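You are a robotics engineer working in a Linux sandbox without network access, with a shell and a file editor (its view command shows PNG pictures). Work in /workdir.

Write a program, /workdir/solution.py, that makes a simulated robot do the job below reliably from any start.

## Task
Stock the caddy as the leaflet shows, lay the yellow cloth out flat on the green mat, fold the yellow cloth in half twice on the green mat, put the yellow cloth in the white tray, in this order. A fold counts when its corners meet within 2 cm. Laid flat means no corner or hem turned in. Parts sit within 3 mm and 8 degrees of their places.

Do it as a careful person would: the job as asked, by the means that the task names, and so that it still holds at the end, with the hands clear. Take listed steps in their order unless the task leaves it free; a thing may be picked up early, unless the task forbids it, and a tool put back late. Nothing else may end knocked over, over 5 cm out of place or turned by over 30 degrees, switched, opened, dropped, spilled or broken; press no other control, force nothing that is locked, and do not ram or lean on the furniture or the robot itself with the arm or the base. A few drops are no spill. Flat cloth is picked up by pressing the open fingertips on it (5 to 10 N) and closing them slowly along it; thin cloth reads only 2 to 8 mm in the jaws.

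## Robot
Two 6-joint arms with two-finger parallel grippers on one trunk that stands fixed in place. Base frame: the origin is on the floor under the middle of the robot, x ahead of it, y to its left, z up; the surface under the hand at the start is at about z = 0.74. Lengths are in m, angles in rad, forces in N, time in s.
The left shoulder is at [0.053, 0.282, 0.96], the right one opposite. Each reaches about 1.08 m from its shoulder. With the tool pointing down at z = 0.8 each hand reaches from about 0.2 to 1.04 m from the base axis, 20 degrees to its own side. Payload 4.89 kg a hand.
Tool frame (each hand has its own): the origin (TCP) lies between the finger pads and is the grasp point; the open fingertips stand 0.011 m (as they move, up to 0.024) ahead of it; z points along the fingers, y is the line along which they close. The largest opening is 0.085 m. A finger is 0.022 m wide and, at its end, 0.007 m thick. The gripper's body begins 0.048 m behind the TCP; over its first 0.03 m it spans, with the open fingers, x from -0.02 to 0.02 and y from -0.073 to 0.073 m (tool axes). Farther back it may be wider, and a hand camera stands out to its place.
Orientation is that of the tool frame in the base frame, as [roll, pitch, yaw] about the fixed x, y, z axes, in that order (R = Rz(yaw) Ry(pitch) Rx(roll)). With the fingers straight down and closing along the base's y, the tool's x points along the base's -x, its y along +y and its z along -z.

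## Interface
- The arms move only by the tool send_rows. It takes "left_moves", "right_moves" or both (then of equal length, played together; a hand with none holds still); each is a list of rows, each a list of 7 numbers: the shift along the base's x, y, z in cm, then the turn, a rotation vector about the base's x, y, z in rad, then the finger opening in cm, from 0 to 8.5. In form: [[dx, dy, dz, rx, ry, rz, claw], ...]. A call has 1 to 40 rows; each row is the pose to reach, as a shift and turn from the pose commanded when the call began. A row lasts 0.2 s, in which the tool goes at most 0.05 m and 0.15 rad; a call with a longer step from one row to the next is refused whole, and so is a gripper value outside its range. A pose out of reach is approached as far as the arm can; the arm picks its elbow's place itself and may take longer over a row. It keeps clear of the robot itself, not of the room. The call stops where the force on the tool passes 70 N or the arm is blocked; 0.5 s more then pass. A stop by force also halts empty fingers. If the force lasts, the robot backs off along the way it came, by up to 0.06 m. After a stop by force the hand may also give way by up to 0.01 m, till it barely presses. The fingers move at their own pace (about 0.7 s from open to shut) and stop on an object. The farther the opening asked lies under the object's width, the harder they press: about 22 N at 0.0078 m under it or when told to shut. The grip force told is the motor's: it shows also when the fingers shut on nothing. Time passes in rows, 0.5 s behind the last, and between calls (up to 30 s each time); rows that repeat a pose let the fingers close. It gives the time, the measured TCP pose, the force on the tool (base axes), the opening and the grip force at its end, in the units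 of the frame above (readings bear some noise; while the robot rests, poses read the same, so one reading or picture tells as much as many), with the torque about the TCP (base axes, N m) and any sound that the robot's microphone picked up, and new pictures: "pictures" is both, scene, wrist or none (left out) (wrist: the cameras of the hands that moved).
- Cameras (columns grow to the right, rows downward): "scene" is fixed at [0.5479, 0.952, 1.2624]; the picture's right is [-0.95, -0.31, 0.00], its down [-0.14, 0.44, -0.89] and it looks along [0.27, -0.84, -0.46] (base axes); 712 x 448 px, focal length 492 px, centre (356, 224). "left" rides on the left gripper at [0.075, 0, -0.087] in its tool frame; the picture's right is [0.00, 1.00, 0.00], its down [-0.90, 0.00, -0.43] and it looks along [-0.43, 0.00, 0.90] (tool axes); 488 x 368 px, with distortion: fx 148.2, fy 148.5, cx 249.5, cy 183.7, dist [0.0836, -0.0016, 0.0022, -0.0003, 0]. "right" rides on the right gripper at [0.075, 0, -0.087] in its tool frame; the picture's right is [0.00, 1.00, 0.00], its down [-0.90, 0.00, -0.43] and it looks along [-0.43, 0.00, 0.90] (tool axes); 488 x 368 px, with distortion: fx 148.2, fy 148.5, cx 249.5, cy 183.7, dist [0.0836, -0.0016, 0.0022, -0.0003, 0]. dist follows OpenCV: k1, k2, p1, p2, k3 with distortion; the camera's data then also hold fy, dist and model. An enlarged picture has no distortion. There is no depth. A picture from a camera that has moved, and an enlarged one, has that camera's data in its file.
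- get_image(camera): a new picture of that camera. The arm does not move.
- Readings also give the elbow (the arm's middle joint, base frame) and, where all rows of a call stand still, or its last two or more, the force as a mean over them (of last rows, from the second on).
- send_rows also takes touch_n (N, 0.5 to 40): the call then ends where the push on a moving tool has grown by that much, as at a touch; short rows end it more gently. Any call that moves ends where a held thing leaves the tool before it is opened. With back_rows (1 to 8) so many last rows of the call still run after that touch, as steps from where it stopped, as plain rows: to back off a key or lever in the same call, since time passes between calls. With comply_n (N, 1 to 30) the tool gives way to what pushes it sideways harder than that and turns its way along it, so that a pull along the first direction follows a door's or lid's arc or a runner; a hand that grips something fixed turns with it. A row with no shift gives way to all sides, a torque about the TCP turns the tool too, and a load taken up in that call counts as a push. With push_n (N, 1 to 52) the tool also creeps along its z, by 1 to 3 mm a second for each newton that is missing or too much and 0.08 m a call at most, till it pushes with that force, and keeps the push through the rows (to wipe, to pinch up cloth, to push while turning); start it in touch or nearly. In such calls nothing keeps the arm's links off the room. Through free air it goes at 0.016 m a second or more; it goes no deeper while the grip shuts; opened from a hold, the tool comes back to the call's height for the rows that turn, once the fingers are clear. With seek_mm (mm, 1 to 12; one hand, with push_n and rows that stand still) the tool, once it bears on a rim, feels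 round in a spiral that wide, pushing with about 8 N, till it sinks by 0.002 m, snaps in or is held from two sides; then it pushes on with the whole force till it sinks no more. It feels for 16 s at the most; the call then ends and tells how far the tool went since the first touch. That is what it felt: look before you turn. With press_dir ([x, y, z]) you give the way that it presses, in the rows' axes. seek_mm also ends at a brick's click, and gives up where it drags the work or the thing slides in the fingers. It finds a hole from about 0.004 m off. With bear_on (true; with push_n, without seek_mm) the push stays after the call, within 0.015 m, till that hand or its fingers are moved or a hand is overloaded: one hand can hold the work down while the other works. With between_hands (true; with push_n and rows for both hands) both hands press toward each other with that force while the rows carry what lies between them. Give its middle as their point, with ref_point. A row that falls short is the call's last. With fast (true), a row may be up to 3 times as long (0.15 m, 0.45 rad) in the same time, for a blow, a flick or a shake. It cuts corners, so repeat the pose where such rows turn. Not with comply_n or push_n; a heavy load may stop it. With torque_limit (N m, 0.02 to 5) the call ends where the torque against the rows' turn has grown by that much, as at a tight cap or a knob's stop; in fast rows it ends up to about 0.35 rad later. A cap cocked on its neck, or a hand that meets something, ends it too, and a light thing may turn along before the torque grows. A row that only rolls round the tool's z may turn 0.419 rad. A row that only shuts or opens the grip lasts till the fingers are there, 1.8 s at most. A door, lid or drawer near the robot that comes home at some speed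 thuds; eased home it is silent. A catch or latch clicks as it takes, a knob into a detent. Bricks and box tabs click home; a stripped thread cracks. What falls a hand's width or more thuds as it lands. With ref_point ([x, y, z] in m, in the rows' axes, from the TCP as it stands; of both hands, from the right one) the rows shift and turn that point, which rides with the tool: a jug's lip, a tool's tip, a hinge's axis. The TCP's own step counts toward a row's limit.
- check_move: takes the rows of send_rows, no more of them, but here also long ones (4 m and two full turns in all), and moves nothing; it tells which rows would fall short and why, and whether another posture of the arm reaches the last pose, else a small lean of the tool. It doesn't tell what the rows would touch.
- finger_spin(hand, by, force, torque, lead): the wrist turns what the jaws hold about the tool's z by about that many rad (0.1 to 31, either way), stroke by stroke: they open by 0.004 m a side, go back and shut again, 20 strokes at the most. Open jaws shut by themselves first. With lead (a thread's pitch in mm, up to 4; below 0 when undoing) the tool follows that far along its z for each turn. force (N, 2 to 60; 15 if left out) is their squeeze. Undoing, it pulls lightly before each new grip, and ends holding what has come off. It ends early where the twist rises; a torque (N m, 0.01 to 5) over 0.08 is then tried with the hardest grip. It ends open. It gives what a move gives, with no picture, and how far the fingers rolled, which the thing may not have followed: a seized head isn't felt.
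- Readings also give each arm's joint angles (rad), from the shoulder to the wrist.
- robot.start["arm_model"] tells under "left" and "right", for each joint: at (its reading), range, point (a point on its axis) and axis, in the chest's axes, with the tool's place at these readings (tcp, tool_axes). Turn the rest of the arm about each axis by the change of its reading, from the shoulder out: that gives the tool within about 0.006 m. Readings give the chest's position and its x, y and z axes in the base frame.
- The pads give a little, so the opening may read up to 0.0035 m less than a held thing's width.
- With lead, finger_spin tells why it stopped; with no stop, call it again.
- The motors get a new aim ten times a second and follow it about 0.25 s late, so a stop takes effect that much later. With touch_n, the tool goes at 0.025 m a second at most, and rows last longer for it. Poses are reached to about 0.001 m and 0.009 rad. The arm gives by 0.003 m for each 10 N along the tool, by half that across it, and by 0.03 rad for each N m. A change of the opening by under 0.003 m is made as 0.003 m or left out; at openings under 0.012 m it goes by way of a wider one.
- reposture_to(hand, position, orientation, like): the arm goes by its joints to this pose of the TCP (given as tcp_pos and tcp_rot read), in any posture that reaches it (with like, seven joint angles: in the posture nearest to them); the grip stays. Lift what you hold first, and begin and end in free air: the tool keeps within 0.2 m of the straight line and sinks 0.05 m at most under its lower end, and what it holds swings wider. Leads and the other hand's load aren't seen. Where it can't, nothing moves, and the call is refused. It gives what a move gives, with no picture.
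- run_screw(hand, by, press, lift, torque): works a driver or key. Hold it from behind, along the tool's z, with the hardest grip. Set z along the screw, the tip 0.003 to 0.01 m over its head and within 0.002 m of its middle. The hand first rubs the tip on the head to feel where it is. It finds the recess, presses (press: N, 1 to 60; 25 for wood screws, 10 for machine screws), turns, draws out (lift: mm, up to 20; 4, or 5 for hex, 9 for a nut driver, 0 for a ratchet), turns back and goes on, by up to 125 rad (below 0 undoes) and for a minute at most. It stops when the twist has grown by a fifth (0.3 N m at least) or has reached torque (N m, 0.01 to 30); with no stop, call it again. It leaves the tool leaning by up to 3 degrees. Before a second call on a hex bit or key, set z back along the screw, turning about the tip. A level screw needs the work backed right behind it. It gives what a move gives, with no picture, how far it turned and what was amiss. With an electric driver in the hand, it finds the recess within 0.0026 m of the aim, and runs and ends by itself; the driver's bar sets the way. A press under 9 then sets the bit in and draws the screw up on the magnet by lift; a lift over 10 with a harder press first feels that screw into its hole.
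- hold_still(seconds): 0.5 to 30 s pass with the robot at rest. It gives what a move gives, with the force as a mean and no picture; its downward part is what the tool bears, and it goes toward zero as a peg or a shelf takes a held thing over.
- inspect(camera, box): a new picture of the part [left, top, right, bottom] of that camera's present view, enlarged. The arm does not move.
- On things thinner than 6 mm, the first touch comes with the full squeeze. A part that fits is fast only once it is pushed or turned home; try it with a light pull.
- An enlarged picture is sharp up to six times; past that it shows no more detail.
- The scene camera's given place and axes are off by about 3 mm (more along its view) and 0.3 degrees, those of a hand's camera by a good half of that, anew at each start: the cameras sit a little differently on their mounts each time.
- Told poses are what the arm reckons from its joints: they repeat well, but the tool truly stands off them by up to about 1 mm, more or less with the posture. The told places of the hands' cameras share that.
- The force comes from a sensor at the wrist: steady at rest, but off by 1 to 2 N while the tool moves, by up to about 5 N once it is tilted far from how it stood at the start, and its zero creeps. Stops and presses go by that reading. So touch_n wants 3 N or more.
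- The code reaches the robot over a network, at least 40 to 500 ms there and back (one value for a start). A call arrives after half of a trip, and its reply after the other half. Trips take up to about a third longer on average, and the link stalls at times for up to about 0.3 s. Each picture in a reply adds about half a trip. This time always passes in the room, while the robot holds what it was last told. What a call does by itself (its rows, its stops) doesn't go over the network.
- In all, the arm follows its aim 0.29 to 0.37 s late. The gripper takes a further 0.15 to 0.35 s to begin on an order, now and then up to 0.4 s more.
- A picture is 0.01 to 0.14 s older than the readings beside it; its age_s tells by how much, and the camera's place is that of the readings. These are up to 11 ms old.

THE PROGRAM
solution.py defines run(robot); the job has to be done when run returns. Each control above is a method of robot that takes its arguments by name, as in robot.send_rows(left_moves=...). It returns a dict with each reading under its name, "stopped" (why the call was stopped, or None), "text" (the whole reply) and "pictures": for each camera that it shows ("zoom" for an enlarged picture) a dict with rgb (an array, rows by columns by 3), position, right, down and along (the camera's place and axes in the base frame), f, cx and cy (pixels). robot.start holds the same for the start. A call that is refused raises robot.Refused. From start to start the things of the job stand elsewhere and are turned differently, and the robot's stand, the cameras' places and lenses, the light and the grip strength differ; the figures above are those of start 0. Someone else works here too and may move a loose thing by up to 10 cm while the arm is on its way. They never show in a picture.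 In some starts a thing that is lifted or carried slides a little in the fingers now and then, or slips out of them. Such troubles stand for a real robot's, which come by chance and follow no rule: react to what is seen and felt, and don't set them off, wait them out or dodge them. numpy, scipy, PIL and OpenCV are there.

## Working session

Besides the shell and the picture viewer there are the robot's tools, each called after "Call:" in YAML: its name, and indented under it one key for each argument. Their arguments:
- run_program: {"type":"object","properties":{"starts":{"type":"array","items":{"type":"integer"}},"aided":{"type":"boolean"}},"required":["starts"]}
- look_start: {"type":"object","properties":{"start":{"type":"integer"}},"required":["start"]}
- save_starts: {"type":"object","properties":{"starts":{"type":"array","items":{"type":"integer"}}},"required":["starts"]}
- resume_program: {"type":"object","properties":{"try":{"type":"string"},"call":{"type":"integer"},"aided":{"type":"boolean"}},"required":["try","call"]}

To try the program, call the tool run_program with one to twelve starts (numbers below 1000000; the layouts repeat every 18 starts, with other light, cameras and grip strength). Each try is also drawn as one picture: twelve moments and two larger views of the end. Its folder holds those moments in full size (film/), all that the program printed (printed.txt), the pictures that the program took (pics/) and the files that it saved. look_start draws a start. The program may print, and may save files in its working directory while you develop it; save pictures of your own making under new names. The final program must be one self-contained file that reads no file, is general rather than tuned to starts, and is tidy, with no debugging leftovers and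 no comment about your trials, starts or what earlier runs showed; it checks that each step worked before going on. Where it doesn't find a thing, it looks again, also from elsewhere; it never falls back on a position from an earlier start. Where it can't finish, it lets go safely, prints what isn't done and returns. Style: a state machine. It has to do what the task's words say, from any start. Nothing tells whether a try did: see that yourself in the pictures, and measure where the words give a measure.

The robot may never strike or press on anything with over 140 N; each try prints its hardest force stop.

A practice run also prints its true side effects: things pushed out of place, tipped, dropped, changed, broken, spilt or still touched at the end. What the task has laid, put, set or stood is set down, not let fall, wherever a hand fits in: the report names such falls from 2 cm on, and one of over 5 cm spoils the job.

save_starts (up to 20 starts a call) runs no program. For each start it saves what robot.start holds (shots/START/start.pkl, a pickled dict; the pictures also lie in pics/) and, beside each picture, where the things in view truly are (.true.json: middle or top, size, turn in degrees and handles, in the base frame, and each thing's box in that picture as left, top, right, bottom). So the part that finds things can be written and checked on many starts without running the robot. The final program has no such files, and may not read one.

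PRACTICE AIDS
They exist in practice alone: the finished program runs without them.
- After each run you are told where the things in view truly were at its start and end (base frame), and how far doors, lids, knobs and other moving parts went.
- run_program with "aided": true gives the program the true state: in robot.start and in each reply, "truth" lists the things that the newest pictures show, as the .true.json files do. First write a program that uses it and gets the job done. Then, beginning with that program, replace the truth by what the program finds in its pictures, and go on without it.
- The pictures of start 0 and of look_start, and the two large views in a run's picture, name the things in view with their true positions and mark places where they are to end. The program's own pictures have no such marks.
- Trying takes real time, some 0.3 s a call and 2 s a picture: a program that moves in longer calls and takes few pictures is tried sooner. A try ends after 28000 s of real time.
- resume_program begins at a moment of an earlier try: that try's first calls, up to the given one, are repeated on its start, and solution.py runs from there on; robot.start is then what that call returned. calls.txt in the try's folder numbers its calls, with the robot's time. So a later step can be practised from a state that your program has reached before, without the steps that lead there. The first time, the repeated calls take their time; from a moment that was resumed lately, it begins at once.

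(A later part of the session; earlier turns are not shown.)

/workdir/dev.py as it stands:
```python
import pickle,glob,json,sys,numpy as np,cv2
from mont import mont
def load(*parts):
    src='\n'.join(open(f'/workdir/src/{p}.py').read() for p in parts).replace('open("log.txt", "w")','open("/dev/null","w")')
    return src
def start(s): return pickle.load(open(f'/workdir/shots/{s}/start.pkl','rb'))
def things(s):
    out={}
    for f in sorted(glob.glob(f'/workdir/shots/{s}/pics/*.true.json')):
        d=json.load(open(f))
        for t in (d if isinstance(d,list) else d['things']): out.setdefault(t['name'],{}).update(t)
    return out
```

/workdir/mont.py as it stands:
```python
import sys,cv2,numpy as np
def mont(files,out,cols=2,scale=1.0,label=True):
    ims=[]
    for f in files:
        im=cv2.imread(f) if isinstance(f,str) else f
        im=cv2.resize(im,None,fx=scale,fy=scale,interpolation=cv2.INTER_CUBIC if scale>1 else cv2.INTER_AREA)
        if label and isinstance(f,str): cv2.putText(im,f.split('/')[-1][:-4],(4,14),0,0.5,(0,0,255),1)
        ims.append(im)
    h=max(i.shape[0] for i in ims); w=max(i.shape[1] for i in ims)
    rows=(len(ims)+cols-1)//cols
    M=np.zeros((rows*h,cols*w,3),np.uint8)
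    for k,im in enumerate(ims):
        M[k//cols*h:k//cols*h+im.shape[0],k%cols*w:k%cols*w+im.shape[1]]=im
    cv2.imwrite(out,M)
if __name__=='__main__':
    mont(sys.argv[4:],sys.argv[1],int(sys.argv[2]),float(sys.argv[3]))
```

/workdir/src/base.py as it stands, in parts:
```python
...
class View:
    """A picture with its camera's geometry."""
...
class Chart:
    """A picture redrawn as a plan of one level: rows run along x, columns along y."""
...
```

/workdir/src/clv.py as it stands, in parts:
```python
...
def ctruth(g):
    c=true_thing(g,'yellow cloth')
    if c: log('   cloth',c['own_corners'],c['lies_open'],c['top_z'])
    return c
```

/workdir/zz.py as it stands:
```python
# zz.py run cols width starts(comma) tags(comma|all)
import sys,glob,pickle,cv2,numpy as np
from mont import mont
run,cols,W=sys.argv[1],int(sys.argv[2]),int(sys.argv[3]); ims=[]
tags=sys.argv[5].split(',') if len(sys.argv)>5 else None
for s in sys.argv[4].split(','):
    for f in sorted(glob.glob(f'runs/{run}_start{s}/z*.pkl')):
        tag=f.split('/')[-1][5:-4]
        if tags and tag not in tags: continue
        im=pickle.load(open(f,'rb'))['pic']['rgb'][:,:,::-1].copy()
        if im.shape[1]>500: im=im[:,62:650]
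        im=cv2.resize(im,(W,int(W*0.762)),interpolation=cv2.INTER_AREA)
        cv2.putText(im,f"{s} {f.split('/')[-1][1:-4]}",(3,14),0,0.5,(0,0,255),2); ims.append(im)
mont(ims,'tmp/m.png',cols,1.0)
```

Call:
run_program:
  starts: [0,1,9,12]
  aided: true

```text
start 0: the program ran to its end; ended at 172 s after 98 calls; force stops 0; side effects: optics cloth is still touched; picture: runs/011_start0/film.png
truly, at the start (base frame, m): air blower middle [0.714, 0.305, 0.802], turned -87.0 degrees; acetone dropper middle [0.736, 0.206, 0.785], turned 82.0 degrees; alcohol dropper middle [0.827, 0.185, 0.785], turned 103.0 degrees; swab tube middle [0.786, 0.275, 0.787], turned 131.0 degrees; inspection loupe middle [0.674, 0.237, 0.763], turned -80.0 degrees; lens tissue pack middle [0.709, 0.521, 0.771], turned 114.0 degrees; finger cot tub middle [0.777, 0.381, 0.765], turned -3.0 degrees; lens brush middle [0.696, 0.436, 0.786], turned -100.0 degrees; yellow cloth middle [0.731, -0.386, 0.759], its own corners [[0.697, -0.3, 0.741], [0.743, -0.351, 0.741], [0.735, -0.356, 0.778], [0.627, -0.472, 0.741]], 29% lying open; green mat top [0.82, -0.02, 0.742], turned -90.0 degrees; white tray top [0.999, -0.338, 0.744], turned -70.0 degrees; white tray middle [0.999, -0.338, 0.752], turned -70.0 degrees; cleaning caddy middle [0.89, 0.34, 0.754], turned -90.0 degrees
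truly, at the end (base frame, m): air blower middle [0.714, 0.305, 0.802], turned -87.0 degrees; acetone dropper middle [0.736, 0.206, 0.785], turned 82.0 degrees; alcohol dropper middle [0.827, 0.185, 0.785], turned 103.0 degrees; swab tube middle [0.786, 0.275, 0.787], turned 131.0 degrees; inspection loupe middle [0.674, 0.237, 0.763], turned -80.0 degrees; lens tissue pack middle [0.709, 0.521, 0.771], turned 114.0 degrees; finger cot tub middle [0.777, 0.381, 0.765], turned -3.0 degrees; lens brush middle [0.696, 0.436, 0.786], turned -100.0 degrees; yellow cloth middle [0.688, -0.082, 0.748], its own corners [[0.771, 0.07, 0.75], [0.58, 0.021, 0.747], [0.583, -0.226, 0.699], [0.754, -0.212, 0.745]], 74% lying open; green mat top [0.82, -0.02, 0.742], turned -90.0 degrees; white tray top [0.999, -0.338, 0.744], turned -70.0 degrees; white tray middle [0.999, -0.338, 0.752], turned -70.0 degrees
Failure('missed')

start 1: the program ran to its end; ended at 139 s after 76 calls; force stops 0; side effects: none; picture: runs/011_start1/film.png
truly, at the start (base frame, m): air blower middle [0.829, 0.534, 0.802], turned 78.0 degrees; acetone dropper middle [0.76, 0.582, 0.785], turned 126.0 degrees; alcohol dropper middle [0.748, 0.435, 0.785], turned -114.0 degrees; swab tube middle [0.816, 0.217, 0.787], turned 15.0 degrees; inspection loupe middle [0.782, 0.289, 0.763], turned -80.0 degrees; lens tissue pack middle [0.706, 0.213, 0.771], turned -151.0 degrees; finger cot tub middle [0.784, 0.362, 0.765], turned 28.0 degrees; lens brush middle [0.805, 0.416, 0.786], turned -81.0 degrees; yellow cloth middle [0.774, -0.375, 0.757], its own corners [[0.737, -0.29, 0.75], [0.803, -0.334, 0.741], [0.824, -0.336, 0.752], [0.682, -0.425, 0.741]], 24% lying open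; white tray top [1.061, -0.327, 0.744], turned -83.0 degrees
truly, at the end (base frame, m): air blower middle [0.829, 0.534, 0.802], turned 78.0 degrees; acetone dropper middle [0.76, 0.582, 0.785], turned 126.0 degrees; alcohol dropper middle [0.748, 0.435, 0.785], turned -114.0 degrees; swab tube middle [0.816, 0.217, 0.787], turned 15.0 degrees; inspection loupe middle [0.782, 0.289, 0.763], turned -80.0 degrees; lens tissue pack middle [0.706, 0.213, 0.771], turned -151.0 degrees; finger cot tub middle [0.784, 0.362, 0.765], turned 28.0 degrees; lens brush middle [0.805, 0.416, 0.786], turned -81.0 degrees; yellow cloth middle [0.773, -0.055, 0.744], its own corners [[0.901, 0.094, 0.743], [0.63, 0.062, 0.711], [0.666, -0.067, 0.741], [0.921, -0.173, 0.766]], 75% lying open; green mat top [0.87, -0.02, 0.742], turned -90.0 degrees; white tray top [1.061, -0.327, 0.744], turned -83.0 degrees
Failure('no hem')

start 9: the program ran to its end; ended at 92 s after 52 calls; force stops 0; side effects: optics cloth is still touched; picture: runs/011_start9/film.png
truly, at the start (base frame, m): air blower middle [0.709, 0.272, 0.802], turned 57.0 degrees; acetone dropper middle [0.805, 0.45, 0.785], turned -109.0 degrees; alcohol dropper middle [0.752, 0.354, 0.785], turned 64.0 degrees; swab tube middle [0.7, 0.594, 0.787], turned 168.0 degrees; inspection loupe middle [0.832, 0.269, 0.763], turned 149.0 degrees; lens tissue pack middle [0.827, 0.598, 0.771], turned 101.0 degrees; finger cot tub middle [0.727, 0.415, 0.765], turned 109.0 degrees; lens brush middle [0.819, 0.521, 0.786], turned -87.0 degrees; yellow cloth middle [0.787, -0.271, 0.758], its own corners [[0.751, -0.176, 0.741], [0.821, -0.203, 0.743], [0.835, -0.226, 0.755], [0.692, -0.365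, 0.741]], 26% lying open; green mat top [0.87, 0.03, 0.742], turned -90.0 degrees; white tray top [1.056, -0.307, 0.744], turned -88.0 degrees
truly, at the end (base frame, m): air blower middle [0.709, 0.272, 0.802], turned 57.0 degrees; acetone dropper middle [0.805, 0.45, 0.785], turned -109.0 degrees; alcohol dropper middle [0.752, 0.354, 0.785], turned 64.0 degrees; swab tube middle [0.7, 0.594, 0.787], turned 168.0 degrees; inspection loupe middle [0.832, 0.269, 0.763], turned 149.0 degrees; lens tissue pack middle [0.827, 0.598, 0.771], turned 101.0 degrees; finger cot tub middle [0.727, 0.415, 0.765], turned 109.0 degrees; lens brush middle [0.819, 0.521, 0.786], turned -87.0 degrees; yellow cloth middle [0.764, 0.016, 0.757], its own corners [[0.649, -0.04, 0.742], [0.757, 0.113, 0.746], [0.743, 0.104, 0.746], [0.752, -0.128, 0.79]], 38% lying open; green mat top [0.87, 0.03, 0.742], turned -90.0 degrees; white tray top [1.056, -0.307, 0.744], turned -88.0 degrees; white tray middle [1.056, -0.307, 0.752], turned -88.0 degrees
solution.py:485: RuntimeWarning: Mean of empty slice.
  self.take_overhang(left=(out[:, 1].mean() + D[1]) / 2)
  ret = ret.dtype.type(ret / rcount)
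ValueError('cannot convert float NaN to integer')

start 12: the program ran to its end; ended at 48 s after 21 calls; force stops 0; side effects: optics cloth is still touched; picture: runs/011_start12/film.png
truly, at the start (base frame, m): air blower middle [0.679, 0.272, 0.802], turned 70.0 degrees; acetone dropper middle [0.778, 0.231, 0.785], turned -68.0 degrees; alcohol dropper middle [0.637, 0.196, 0.785], turned -85.0 degrees; swab tube middle [0.749, 0.386, 0.787], turned 45.0 degrees; inspection loupe middle [0.746, 0.445, 0.763], turned -90.0 degrees; lens tissue pack middle [0.773, 0.527, 0.771], turned -158.0 degrees; finger cot tub middle [0.688, 0.181, 0.765], turned 7.0 degrees; lens brush middle [0.686, 0.385, 0.786], turned -54.0 degrees; yellow cloth middle [0.72, -0.392, 0.758], its own corners [[0.67, -0.303, 0.747], [0.749, -0.299, 0.741], [0.777, -0.355, 0.747], [0.67, -0.495, 0.741]], 28% lying open; green mat top [0.82, -0.02, 0.742], turned -90.0 degrees; white tray top [0.992, -0.363, 0.744], turned -79.0 degrees
truly, at the end (base frame, m): air blower middle [0.679, 0.272, 0.802], turned 70.0 degrees; acetone dropper middle [0.778, 0.231, 0.785], turned -68.0 degrees; alcohol dropper middle [0.637, 0.196, 0.785], turned -85.0 degrees; swab tube middle [0.749, 0.386, 0.787], turned 45.0 degrees; inspection loupe middle [0.746, 0.445, 0.763], turned -90.0 degrees; lens tissue pack middle [0.773, 0.527, 0.771], turned -158.0 degrees; finger cot tub middle [0.688, 0.181, 0.765], turned 7.0 degrees; lens brush middle [0.686, 0.385, 0.786], turned -54.0 degrees; yellow cloth middle [0.771, -0.188, 0.753], its own corners [[0.794, -0.128, 0.743], [0.782, -0.013, 0.751], [0.711, -0.099, 0.743], [0.748, -0.327, 0.781]], 37% lying open;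 green mat top [0.82, -0.02, 0.742], turned -90.0 degrees; white tray top [0.992, -0.363, 0.744], turned -79.0 degrees; white tray middle [0.992, -0.363, 0.752], turned -79.0 degrees; cleaning caddy middle [0.89, 0.34, 0.754], turned -90.0 degrees
Failure('out of reach')
```

```bash
cd /workdir; for s in 0 1 9 12; do echo "== $s"; grep "^EDGE\|overhang [0-9-]\|^PINCH\|^span\|out of reach\|stopped\|leant\|^SCAN\|^YAW\|^pull\|^near\|^xe" runs/011_start$s/log.txt | grep -v "File\|self\." | sed 's/.*\] overhang/overhang/' | cut -c1-200 | tr '\n' ';'; echo; done; python3 zz.py 011 6 270 0,1,9,12 over,A1,kite,A2,tri,D1,D-1,lay1
```

```text
== 0
overhang 0.0296;EDGE {'right': (0.002, 21.1)};PINCH {'left': (0.0024, 22.0)};xe 0.8056 0.2905;overhang -0.0081;overhang 0.0099;overhang 0.012;EDGE {'left': (0.002, 21.6)};span 0.185;SCAN 0 0.0;SCAN 0.8 -0.5;SCAN 1.57 -0.3;SCAN 2.3 -0.7;SCAN 1.57 -0.9;SCAN 0.8 -0.7;SCAN 0 -0.7;SCAN -0.8 0.7;SCAN -1.57 1.3;SCAN -2.3 -0.6;YAW 1.57 lat 0.0903;pull 0.245 0.0;pull 0.252 0.4;pull 0.259 2.0;near {'left': array([0.5767, 0.0191]), 'right': array([ 0.6802, -0.2555])} [-0.1162  0.    ];EDGE {'left': (0.0024, 21.3), 'right': (0.0, 17.5)};
== 1
overhang 0.0263;EDGE {'right': (0.0019, 33.9)};PINCH {'left': (0.0022, 29.9)};xe 0.8591 0.2864;overhang 0.0049;overhang 0.0164;EDGE {'left': (0.0015, 34.1)};span 0.2323;SCAN 0 2.1;SCAN 0.8 1.9;SCAN 1.57 0.9;SCAN 2.3 1.9;SCAN 1.57 1.3;SCAN 0.8 0.9;SCAN 0 1.0;SCAN -0.8 1.3;SCAN -1.57 1.0;SCAN -2.3 1.1;YAW -1.57 lat 0.0927;pull 0.245 0.7;pull 0.252 1.5;pull 0.259 3.5;near {'left': array([0.6378, 0.0622]), 'right': array([ 0.637 , -0.1433])} [-0.0238  0.    ];
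== 9
overhang 0.0299;EDGE {'right': (0.002, 41.7)};PINCH {'left': (0.0023, 41.1)};xe 0.868 0.2764;overhang -0.0157;overhang -0.0114;overhang -0.0062;
== 12
overhang 0.0218;EDGE {'right': (0.0027, 24.3)};    else: raise Failure('out of reach');<run_path>.Failure: out of reach;
```

View /workdir/tmp/m.png

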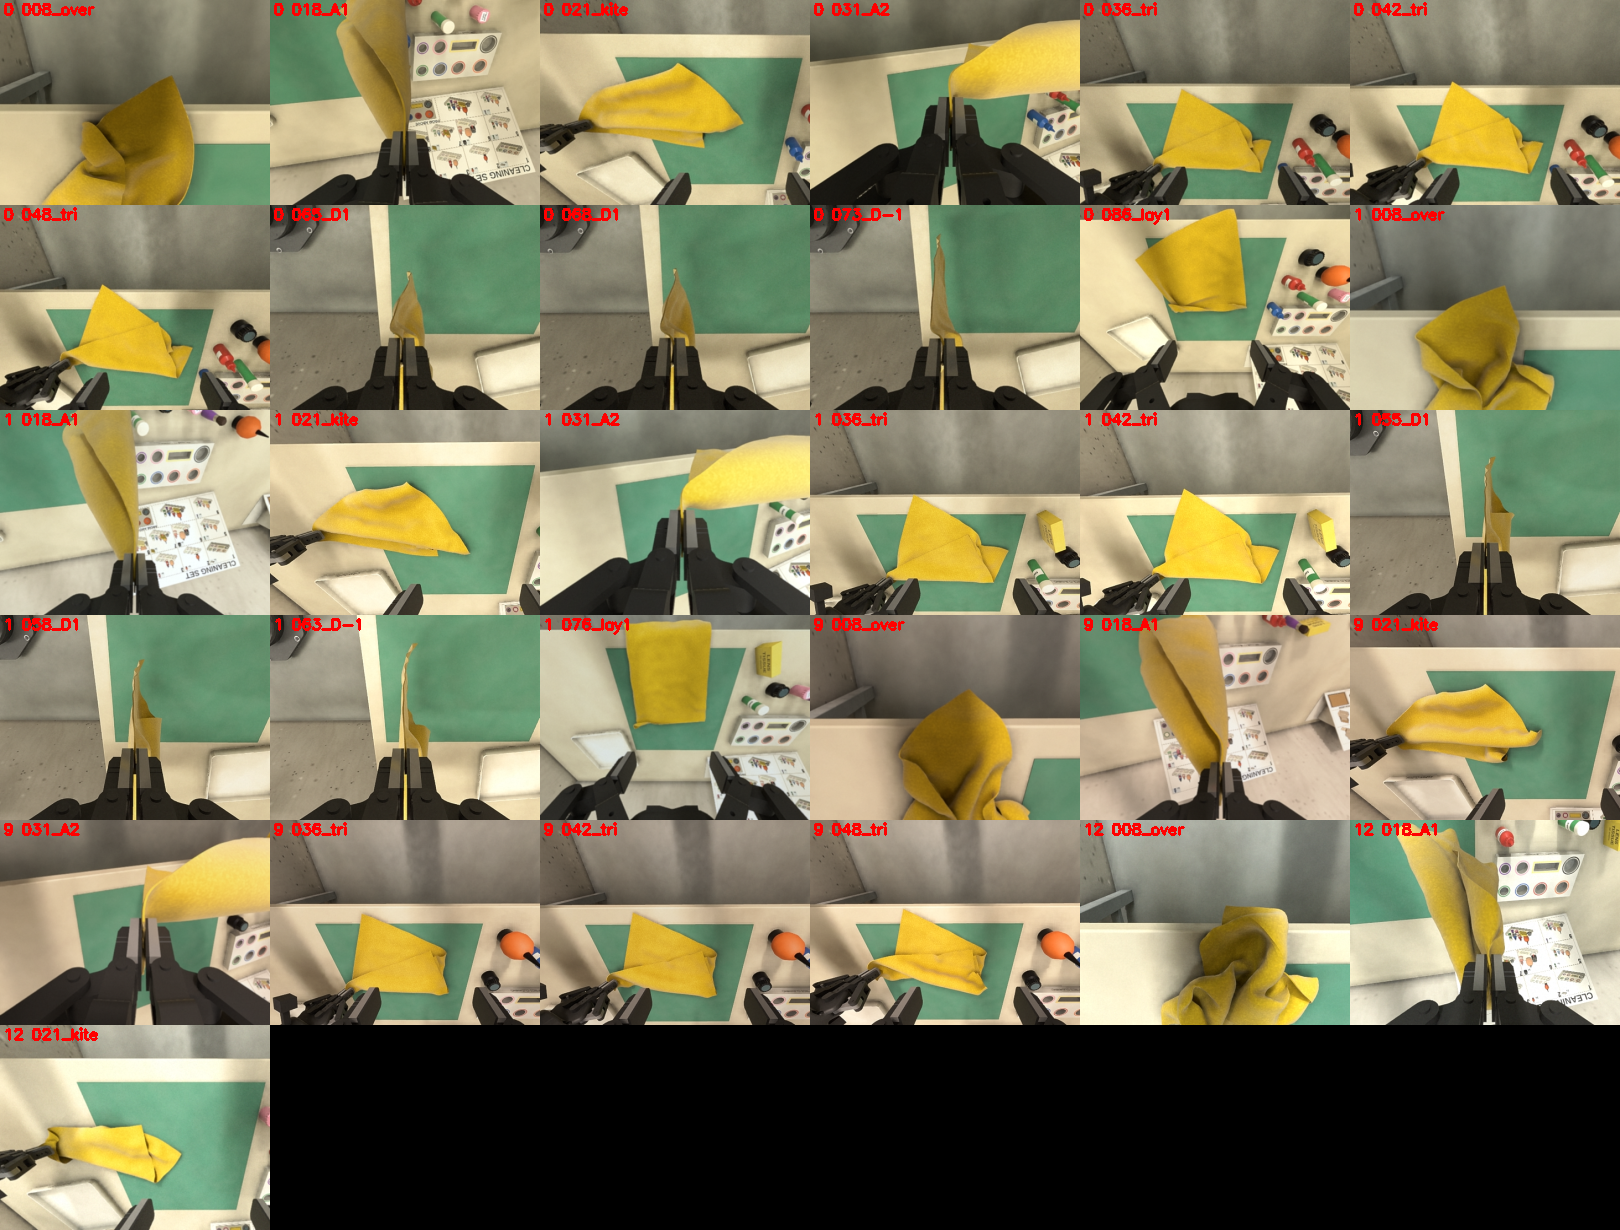

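```bash
cd /workdir && for s in 0 1 4 6 9 11 12 15; do echo -n "$s: "; grep -A1 "zoom right flat" runs/007_start$s/log.txt | grep cloth | awk '{printf "%s ", $(NF-1)}'; echo; done; python3 - <<'EOF'
from dev import *
exec(load('base'))
ims=[]
for s in (0,1,4,6,9,11,12,15):
    last=None;n=0
    for f in sorted(glob.glob(f'runs/007_start{s}/z*_flat.pkl')):
        d=pickle.load(open(f,'rb')); c=[t for t in d['truth'] if t['name']=='yellow cloth'][0]
        if last is not None and np.abs(np.array(c['own_corners'])-last).max()<0.02: continue
        last=np.array(c['own_corners']); m=np.array(c['centre'][:2])
        ch=Chart(View(d['pic']),m-0.2,m+0.2,0.743,0.002); im=ch.rgb[:200,:200,::-1].copy()
        for p in last: cv2.circle(im,(int((p[1]-m[1]+0.2)/0.002),int((p[0]-m[0]+0.2)/0.002)),2,(0,0,255),-1)
        cv2.putText(im,f"{s} {f[-12:-9]} {c['lies_open']}",(3,12),0,0.45,(0,0,255),1); ims.append(im)
mont(ims,'tmp/m.png',8,1.0)
EOF
```

```text
0: 0.64 0.91 0.91 0.97 0.97 0.97 0.97 0.97 0.97 0.75 
1: 0.45 0.36 0.4 0.79 0.79 0.95 
4: 0.82 0.35 0.82 0.84 0.86 
6: 0.56 0.56 0.56 0.56 0.56 0.56 0.56 0.56 0.56 0.56 0.56 0.56 0.56 0.56 0.56 0.56 0.56 0.56 0.56 0.56 0.56 0.56 
9: 0.43 0.87 0.92 0.92 0.92 0.92 0.92 0.96 
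11: 0.84 0.98 0.97 0.97 0.97 0.97 0.95 0.94 
12: 0.24 0.46 0.87 
15: 0.67 0.94 0.96 0.96 0.96 0.96 0.96 0.92 
```

View /workdir/tmp/m.png

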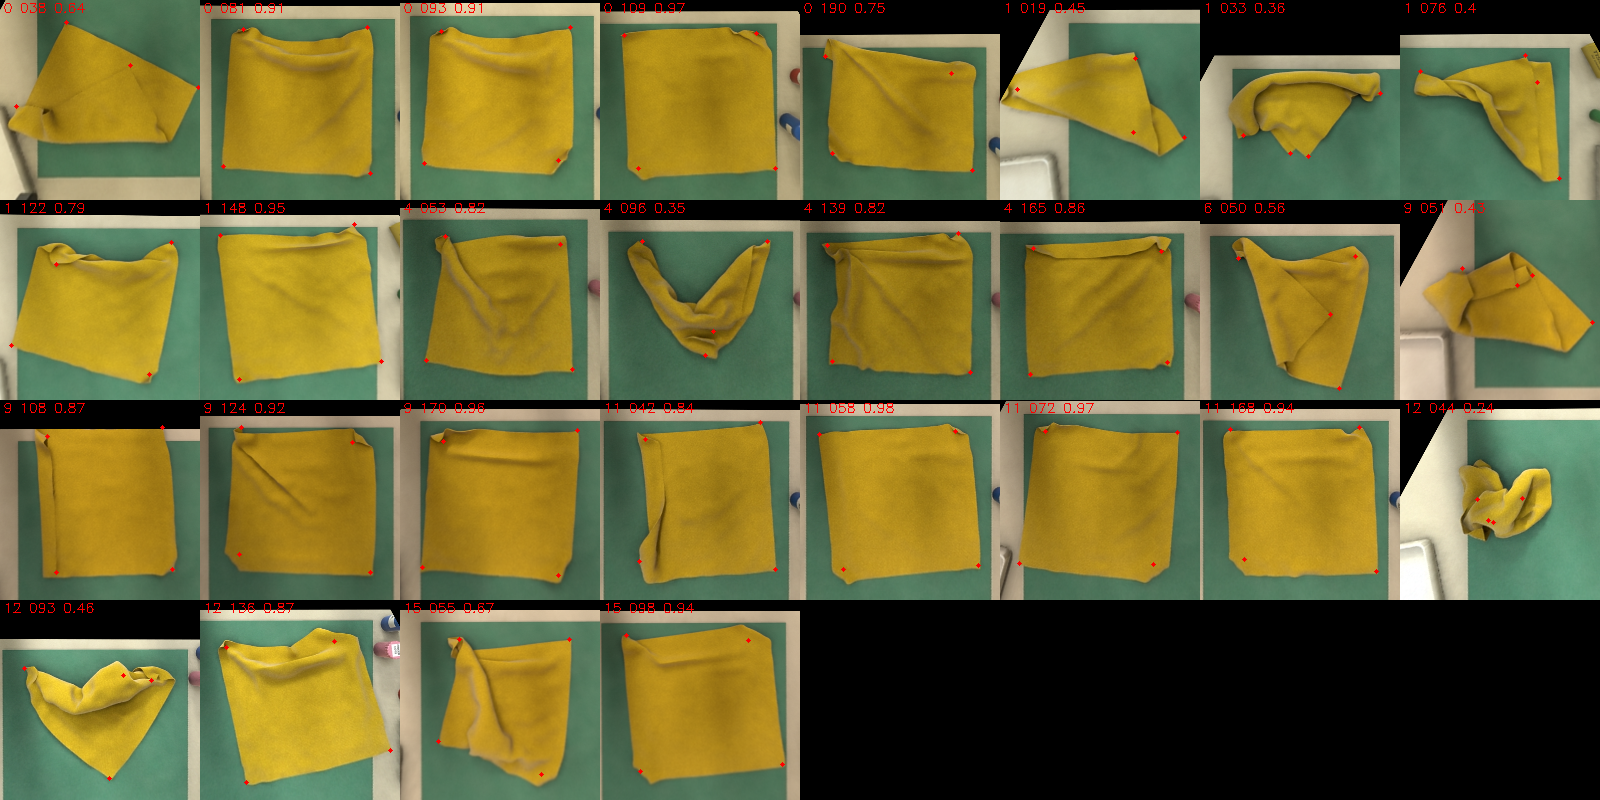

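```bash
cd /workdir && ls . src runs | head -120 && cat src/base.py
```

```text
.:
build.py
dev.py
mont.py
pics
runs
shots
solution.py
src
start0
t1.py
t2.py
t3.py
tmp
zs.py
zz.py

runs:
002_start0
003_start0
003_start1
003_start2
003_start3
004_start0
004_start2
004_start4
004_start6
004_start8
004_start9
005_start0
005_start10
005_start2
005_start4
005_start6
005_start9
006_start4
007_start0
007_start1
007_start11
007_start12
007_start15
007_start4
007_start6
007_start9
008_start0
008_start1
008_start10
008_start11
008_start2
008_start3
008_start4
008_start5
008_start6
008_start7
008_start8
008_start9
009_start0
009_start1
009_start6
009_start9
010_start0
010_start1
010_start9
011_start0
011_start1
011_start12
011_start9

src:
base.py
base0.py
cl3.py
cl4.py
clv.py
exp1.py
exp2.py
exp3.py
exp4.py
exp5.py
exp6.py
exp7.py
keys.py
st.py
import math
import pickle, time  #dbg

import cv2
import numpy as np
from scipy import ndimage, optimize
from scipy.spatial.transform import Rotation

HANDS = ("left", "right")
SIDES = {"left": 1, "right": -1}
TABLE_Z = 0.74
OPEN = 0.085
TIP = 0.0235            # the fingertips stand this far ahead of the TCP when nearly shut
CAMERA_IN_TOOL = np.array([0.075, 0.0, -0.087])
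UP = np.array([0.0, 0.0, 1.0])


_log = open("log.txt", "w")  #dbg
def log(*a):  #dbg
    with np.printoptions(precision=4, suppress=True, linewidth=200):  #dbg
        print(*[round(float(x), 4) if isinstance(x, (float, np.floating)) else x for x in a], file=_log, flush=True)  #dbg
class Failure(Exception):
    """A step could not be done."""


# ---------------------------------------------------------------- geometry

def vec(*values):
    return np.array(values, float)


def at(xy, z):
    return vec(xy[0], xy[1], z)


def length(v):
    return float(np.linalg.norm(v))


def unit(v):
    return np.asarray(v, float) / max(length(v), 1e-9)


def heading(angle):
    return vec(math.cos(angle), math.sin(angle))


def bearing(v):
    return math.atan2(v[1], v[0])


def across(v):
    return vec(-v[1], v[0])


def wrap(angle, period=2 * math.pi):
    return (angle + period / 2) % period - period / 2


def turn(rotvec):
    return Rotation.from_rotvec(np.asarray(rotvec, float)).as_matrix()


def turn_between(a, b):
    return Rotation.from_matrix(b @ a.T).as_rotvec()


def tool(yaw=0.0, pitch=0.0):
    """Fingers down, closing across the heading `yaw` and leaning toward it by `pitch`."""
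    return turn([0, 0, yaw]) @ turn([0, -pitch, 0]) @ np.diag([-1.0, 1.0, -1.0])


def leaned(rot, toward, angle):
    """The orientation `rot` with its fingers swung toward a level direction."""
    return turn(angle * unit(vec(toward[1], -toward[0], 0))) @ rot


def fingertip(opening):
    """How far the fingertips stand ahead of the TCP at an opening."""
    return 0.024 - 0.057 + math.sqrt(0.057 ** 2 - (opening / 2 - 0.007) ** 2)


# ---------------------------------------------------------------- pictures

class View:
    """A picture with its camera's geometry."""

    def __init__(self, picture):
        self.rgb = picture.get("rgb")
        self.position = vec(*picture["position"])
        self.axes = np.array([picture["right"], picture["down"], picture["along"]], float)
        self.focal = vec(picture["f"], picture.get("fy", picture["f"]))
        self.centre = vec(picture["cx"], picture["cy"])
        self.dist = picture.get("dist")

    def pixels(self, points):
        local = (np.asarray(points, float) - self.position) @ self.axes.T
        xy = local[..., :2] / np.maximum(local[..., 2:], 1e-3)
        if self.dist is not None:
            k1, k2, p1, p2 = self.dist[:4]
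            xy = np.clip(xy, -3, 3)
            x, y = xy[..., 0], xy[..., 1]
            r2 = x * x + y * y
            gain = 1 + k1 * r2 + k2 * r2 * r2
            xy = np.stack([x * gain + 2 * p1 * x * y + p2 * (r2 + 2 * x * x),
                           y * gain + p1 * (r2 + 2 * y * y) + 2 * p2 * x * y], -1)
        return xy * self.focal + self.centre - 0.5

    def rays(self, pixels):
        xy = (np.asarray(pixels, float) + 0.5 - self.centre) / self.focal
        if self.dist is not None:
            xy = cv2.undistortPoints(xy.reshape(-1, 1, 2), np.eye(3), vec(*self.dist)).reshape(xy.shape)
        return np.concatenate([xy, np.ones_like(xy[..., :1])], -1) @ self.axes

    def on_level(self, pixels, z):
        rays = self.rays(pixels)
        return self.position + rays * ((z - self.position[2]) / np.minimum(rays[..., 2:], -1e-3))

    def sample(self, points):
        """Colours at a grid of points; zero where they lie outside the picture."""
        uv = self.pixels(points).astype(np.float32)
        return cv2.remap(self.rgb, uv[..., 0], uv[..., 1], cv2.INTER_LINEAR)


class Chart:
    """A picture redrawn as a plan of one level: rows run along x, columns along y."""

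    def __init__(self, view, low, high, z, cell=0.001):
        self.view, self.low, self.cell, self.z = view, vec(*low), cell, z
        xs, ys = (np.arange(a, b, cell) for a, b in zip(low, high))
        self.points = np.stack([*np.meshgrid(xs, ys, indexing="ij"), np.full((len(xs), len(ys)), z)], -1)
        self.rgb = view.sample(self.points)

    def outline(self, mask):
        """The outer edge of the largest patch of `mask`, as points of the base frame."""
        contours, _ = cv2.findContours(mask.astype(np.uint8), cv2.RETR_EXTERNAL, cv2.CHAIN_APPROX_NONE)
        if not contours:
            return None
        return self.low + max(contours, key=cv2.contourArea)[:, 0, ::-1] * self.cell


# ---------------------------------------------------------------- the robot

class Rig:
    """The robot, moved by absolute poses."""

    UPPER_ARM, FOREARM, WRIST_SIDE, WRIST_LINK, WRIST_TO_TCP = 0.425, 0.392, 0.134, 0.1, 0.242

    def __init__(self, robot):
        self.robot = robot
        self.last = robot.start
        self.grip = {h: min(OPEN, self.width(h)) for h in HANDS}
        chest = vec(*robot.start["chest position"])
        self.shoulder = {h: chest + robot.start["arm_model"][h]["point"][0] for h in HANDS}
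        self.ranges = {h: np.delete(robot.start["arm_model"][h]["range"], 2, 0) for h in HANDS}
        self.lens = {h: View(robot.start["pictures"][h]) for h in HANDS}
        self.mount = {h: self.lens[h].axes @ self.rot(h) for h in HANDS}
        self.scene = View(robot.start["pictures"]["scene"])
        self.calls, self.truth = 0, robot.start.get("truth")  #dbg

    def pos(self, hand):
        return vec(*self.last[hand + "_tcp_pos"])

    def rot(self, hand):
        return Rotation.from_euler("xyz", self.last[hand + "_tcp_rot"]).as_matrix()

    def width(self, hand):
        return self.last[hand + "_grip_width"]

    def force(self, hand):
        return vec(*self.last[hand + "_contact_force"])

    def joints(self, hand, pos, rot):
        """The six joint angles for a pose, in the posture that the arm starts in; None out of reach."""
        side = -SIDES[hand]
        centre = pos - self.WRIST_TO_TCP * rot[:, 2] - self.shoulder[hand]
        swing = bearing(centre) - math.asin(side * self.WRIST_SIDE / max(length(centre[:2]), 0.15))
        ahead, normal = at(heading(swing), 0), at(across(heading(swing)), 0)
        link = unit(np.cross(rot[:, 2], normal))
        wrist = centre - self.WRIST_LINK * link - side * self.WRIST_SIDE * normal
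        a, b, span = self.UPPER_ARM, self.FOREARM, length(wrist)
        if not 0.1 < span < a + b - 0.008:
            return None
        elbow = math.acos((span ** 2 - a * a - b * b) / (2 * a * b))
        lift = math.atan2(wrist @ ahead, wrist[2]) - math.atan2(b * math.sin(elbow), a + b * math.cos(elbow))
        return vec(swing, lift, elbow, lift + elbow + math.atan2(link[2], link @ ahead),
                   math.acos(side * rot[:, 2] @ normal), math.atan2(rot[:, 1] @ link, -rot[:, 0] @ link))

    def reaches(self, hand, pos, rot):
        angles = self.joints(hand, pos, rot)
        low, high = self.ranges[hand].T
        return angles is not None and bool(np.all((angles > low + 0.05) & (angles < high - 0.05)))

    def within_reach(self, hand, pos, rot):
        """The orientation nearest to `rot`, leaning outward, in which the hand reaches `pos`."""
        outward = (pos - self.shoulder[hand])[:2]
        for angle in np.arange(0, 1.0, 0.02):
            if self.reaches(hand, pos, leaned(rot, outward, angle)):
                return leaned(rot, outward, angle)
        return rot

    def move(self, step=0.045, swing=0.13, grip_step=1.0, hold=0, **options):
        """Takes left= and right= lists of (position, orientation, opening); None keeps a value."""
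        ways = {h: options.pop(h) for h in HANDS if h in options}
        now = {h: (self.pos(h), self.rot(h), self.grip[h]) for h in ways}
        base = dict(now)
        path = {h: [] for h in ways}
        for goals in zip(*ways.values()):
            goal = {h: tuple(a if b is None else b for a, b in zip(now[h], g)) for h, g in zip(ways, goals)}
            spin = {h: turn_between(now[h][1], goal[h][1]) for h in ways}
            count = max(1, *(math.ceil(max(length(goal[h][0] - now[h][0]) / step, length(spin[h]) / swing,
                                           abs(goal[h][2] - now[h][2]) / grip_step) - 1e-6) for h in ways))
            for h in ways:
                (p, r, g), (p1, _, g1) = now[h], goal[h]
                path[h] += [(p + t * (p1 - p), turn(t * spin[h]) @ r, g + t * (g1 - g))
                            for t in np.arange(1, count + 1) / count]
            now = goal
        for h in ways:
            path[h] += path[h][-1:] * hold
        for first in range(0, len(path[next(iter(ways))]), 40):
            rows = {}
            for h in ways:
                part = path[h][first:first + 40]
                rows[h + "_moves"] = [[*map(float, 100 * (p - base[h][0])), *map(float, turn_between(base[h][1], r)),
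                                       float(np.clip(100 * g, 0, 100 * OPEN))] for p, r, g in part]
                base[h], self.grip[h] = part[-1], part[-1][2]
            self.last = self.robot.send_rows(**rows, **options)
            self.note(ways)  #dbg
            if self.last["stopped"]:
                break
        return self.last["stopped"]

    def note(self, hands):  #dbg
        self.calls += 1; L = self.last  #dbg
        extra = [l[:150] for l in L["text"].split("\n") if not l.startswith(("left_", "right_", "chest", "time", "left joints", "right joints"))]  #dbg
        log(f"  #{self.calls} t={L['time']}", *[f"{h[0]}:{L[h+'_tcp_pos']} F{L[h+'_contact_force']} w{L[h+'_grip_width']} g{L[h+'_finger_force']}" for h in hands], *extra)  #dbg
    def camera(self, hand, pos=None, rot=None):
        """The hand's camera, without a picture, at the present or a given pose."""
        pos, rot = (self.pos(hand), self.rot(hand)) if pos is None else (pos, rot)
        lens, axes = self.lens[hand], self.mount[hand] @ rot.T
        return View(dict(position=pos + rot @ CAMERA_IN_TOOL, right=axes[0], down=axes[1], along=axes[2],
                         f=lens.focal[0], fy=lens.focal[1], cx=lens.centre[0], cy=lens.centre[1], dist=lens.dist))

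    def zoom(self, camera, points, tag=""):
        """An enlarged picture that holds the given points."""
        view = self.scene if camera == "scene" else self.camera(camera)
        size = vec(*(self.scene if camera == "scene" else self.lens[camera]).rgb.shape[1::-1])
        uv = np.clip(view.pixels(points).reshape(-1, 2), 0, size)
        middle = (uv.min(0) + uv.max(0)) / 2
        half = size / 2 * np.clip((np.ptp(uv, axis=0) / size).max(), 1 / 6, 1)
        middle = np.clip(middle, half, size - half)
        reply = self.robot.inspect(camera=camera, box=[int(round(v)) for v in (*(middle - half), *(middle + half))])
        self.calls += 1; self.truth = reply.get("truth")  #dbg
        pickle.dump(dict(pic=reply["pictures"]["zoom"], truth=self.truth, camera=camera, last={k: v for k, v in self.last.items() if k not in ("pictures", "truth")}), open(f"z{self.calls:03d}_{tag}.pkl", "wb"))  #dbg
        log(f"  #{self.calls} zoom {camera} {tag}")  #dbg
        return View(reply["pictures"]["zoom"])


def box_points(low, high, *levels):
    return np.array([(x, y, z) for x in (low[0], high[0]) for y in (low[1], high[1]) for z in levels])
def true_thing(rig, name):  #dbg
    return next((t for t in rig.truth or [] if t["name"] == name), None)  #dbg
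```

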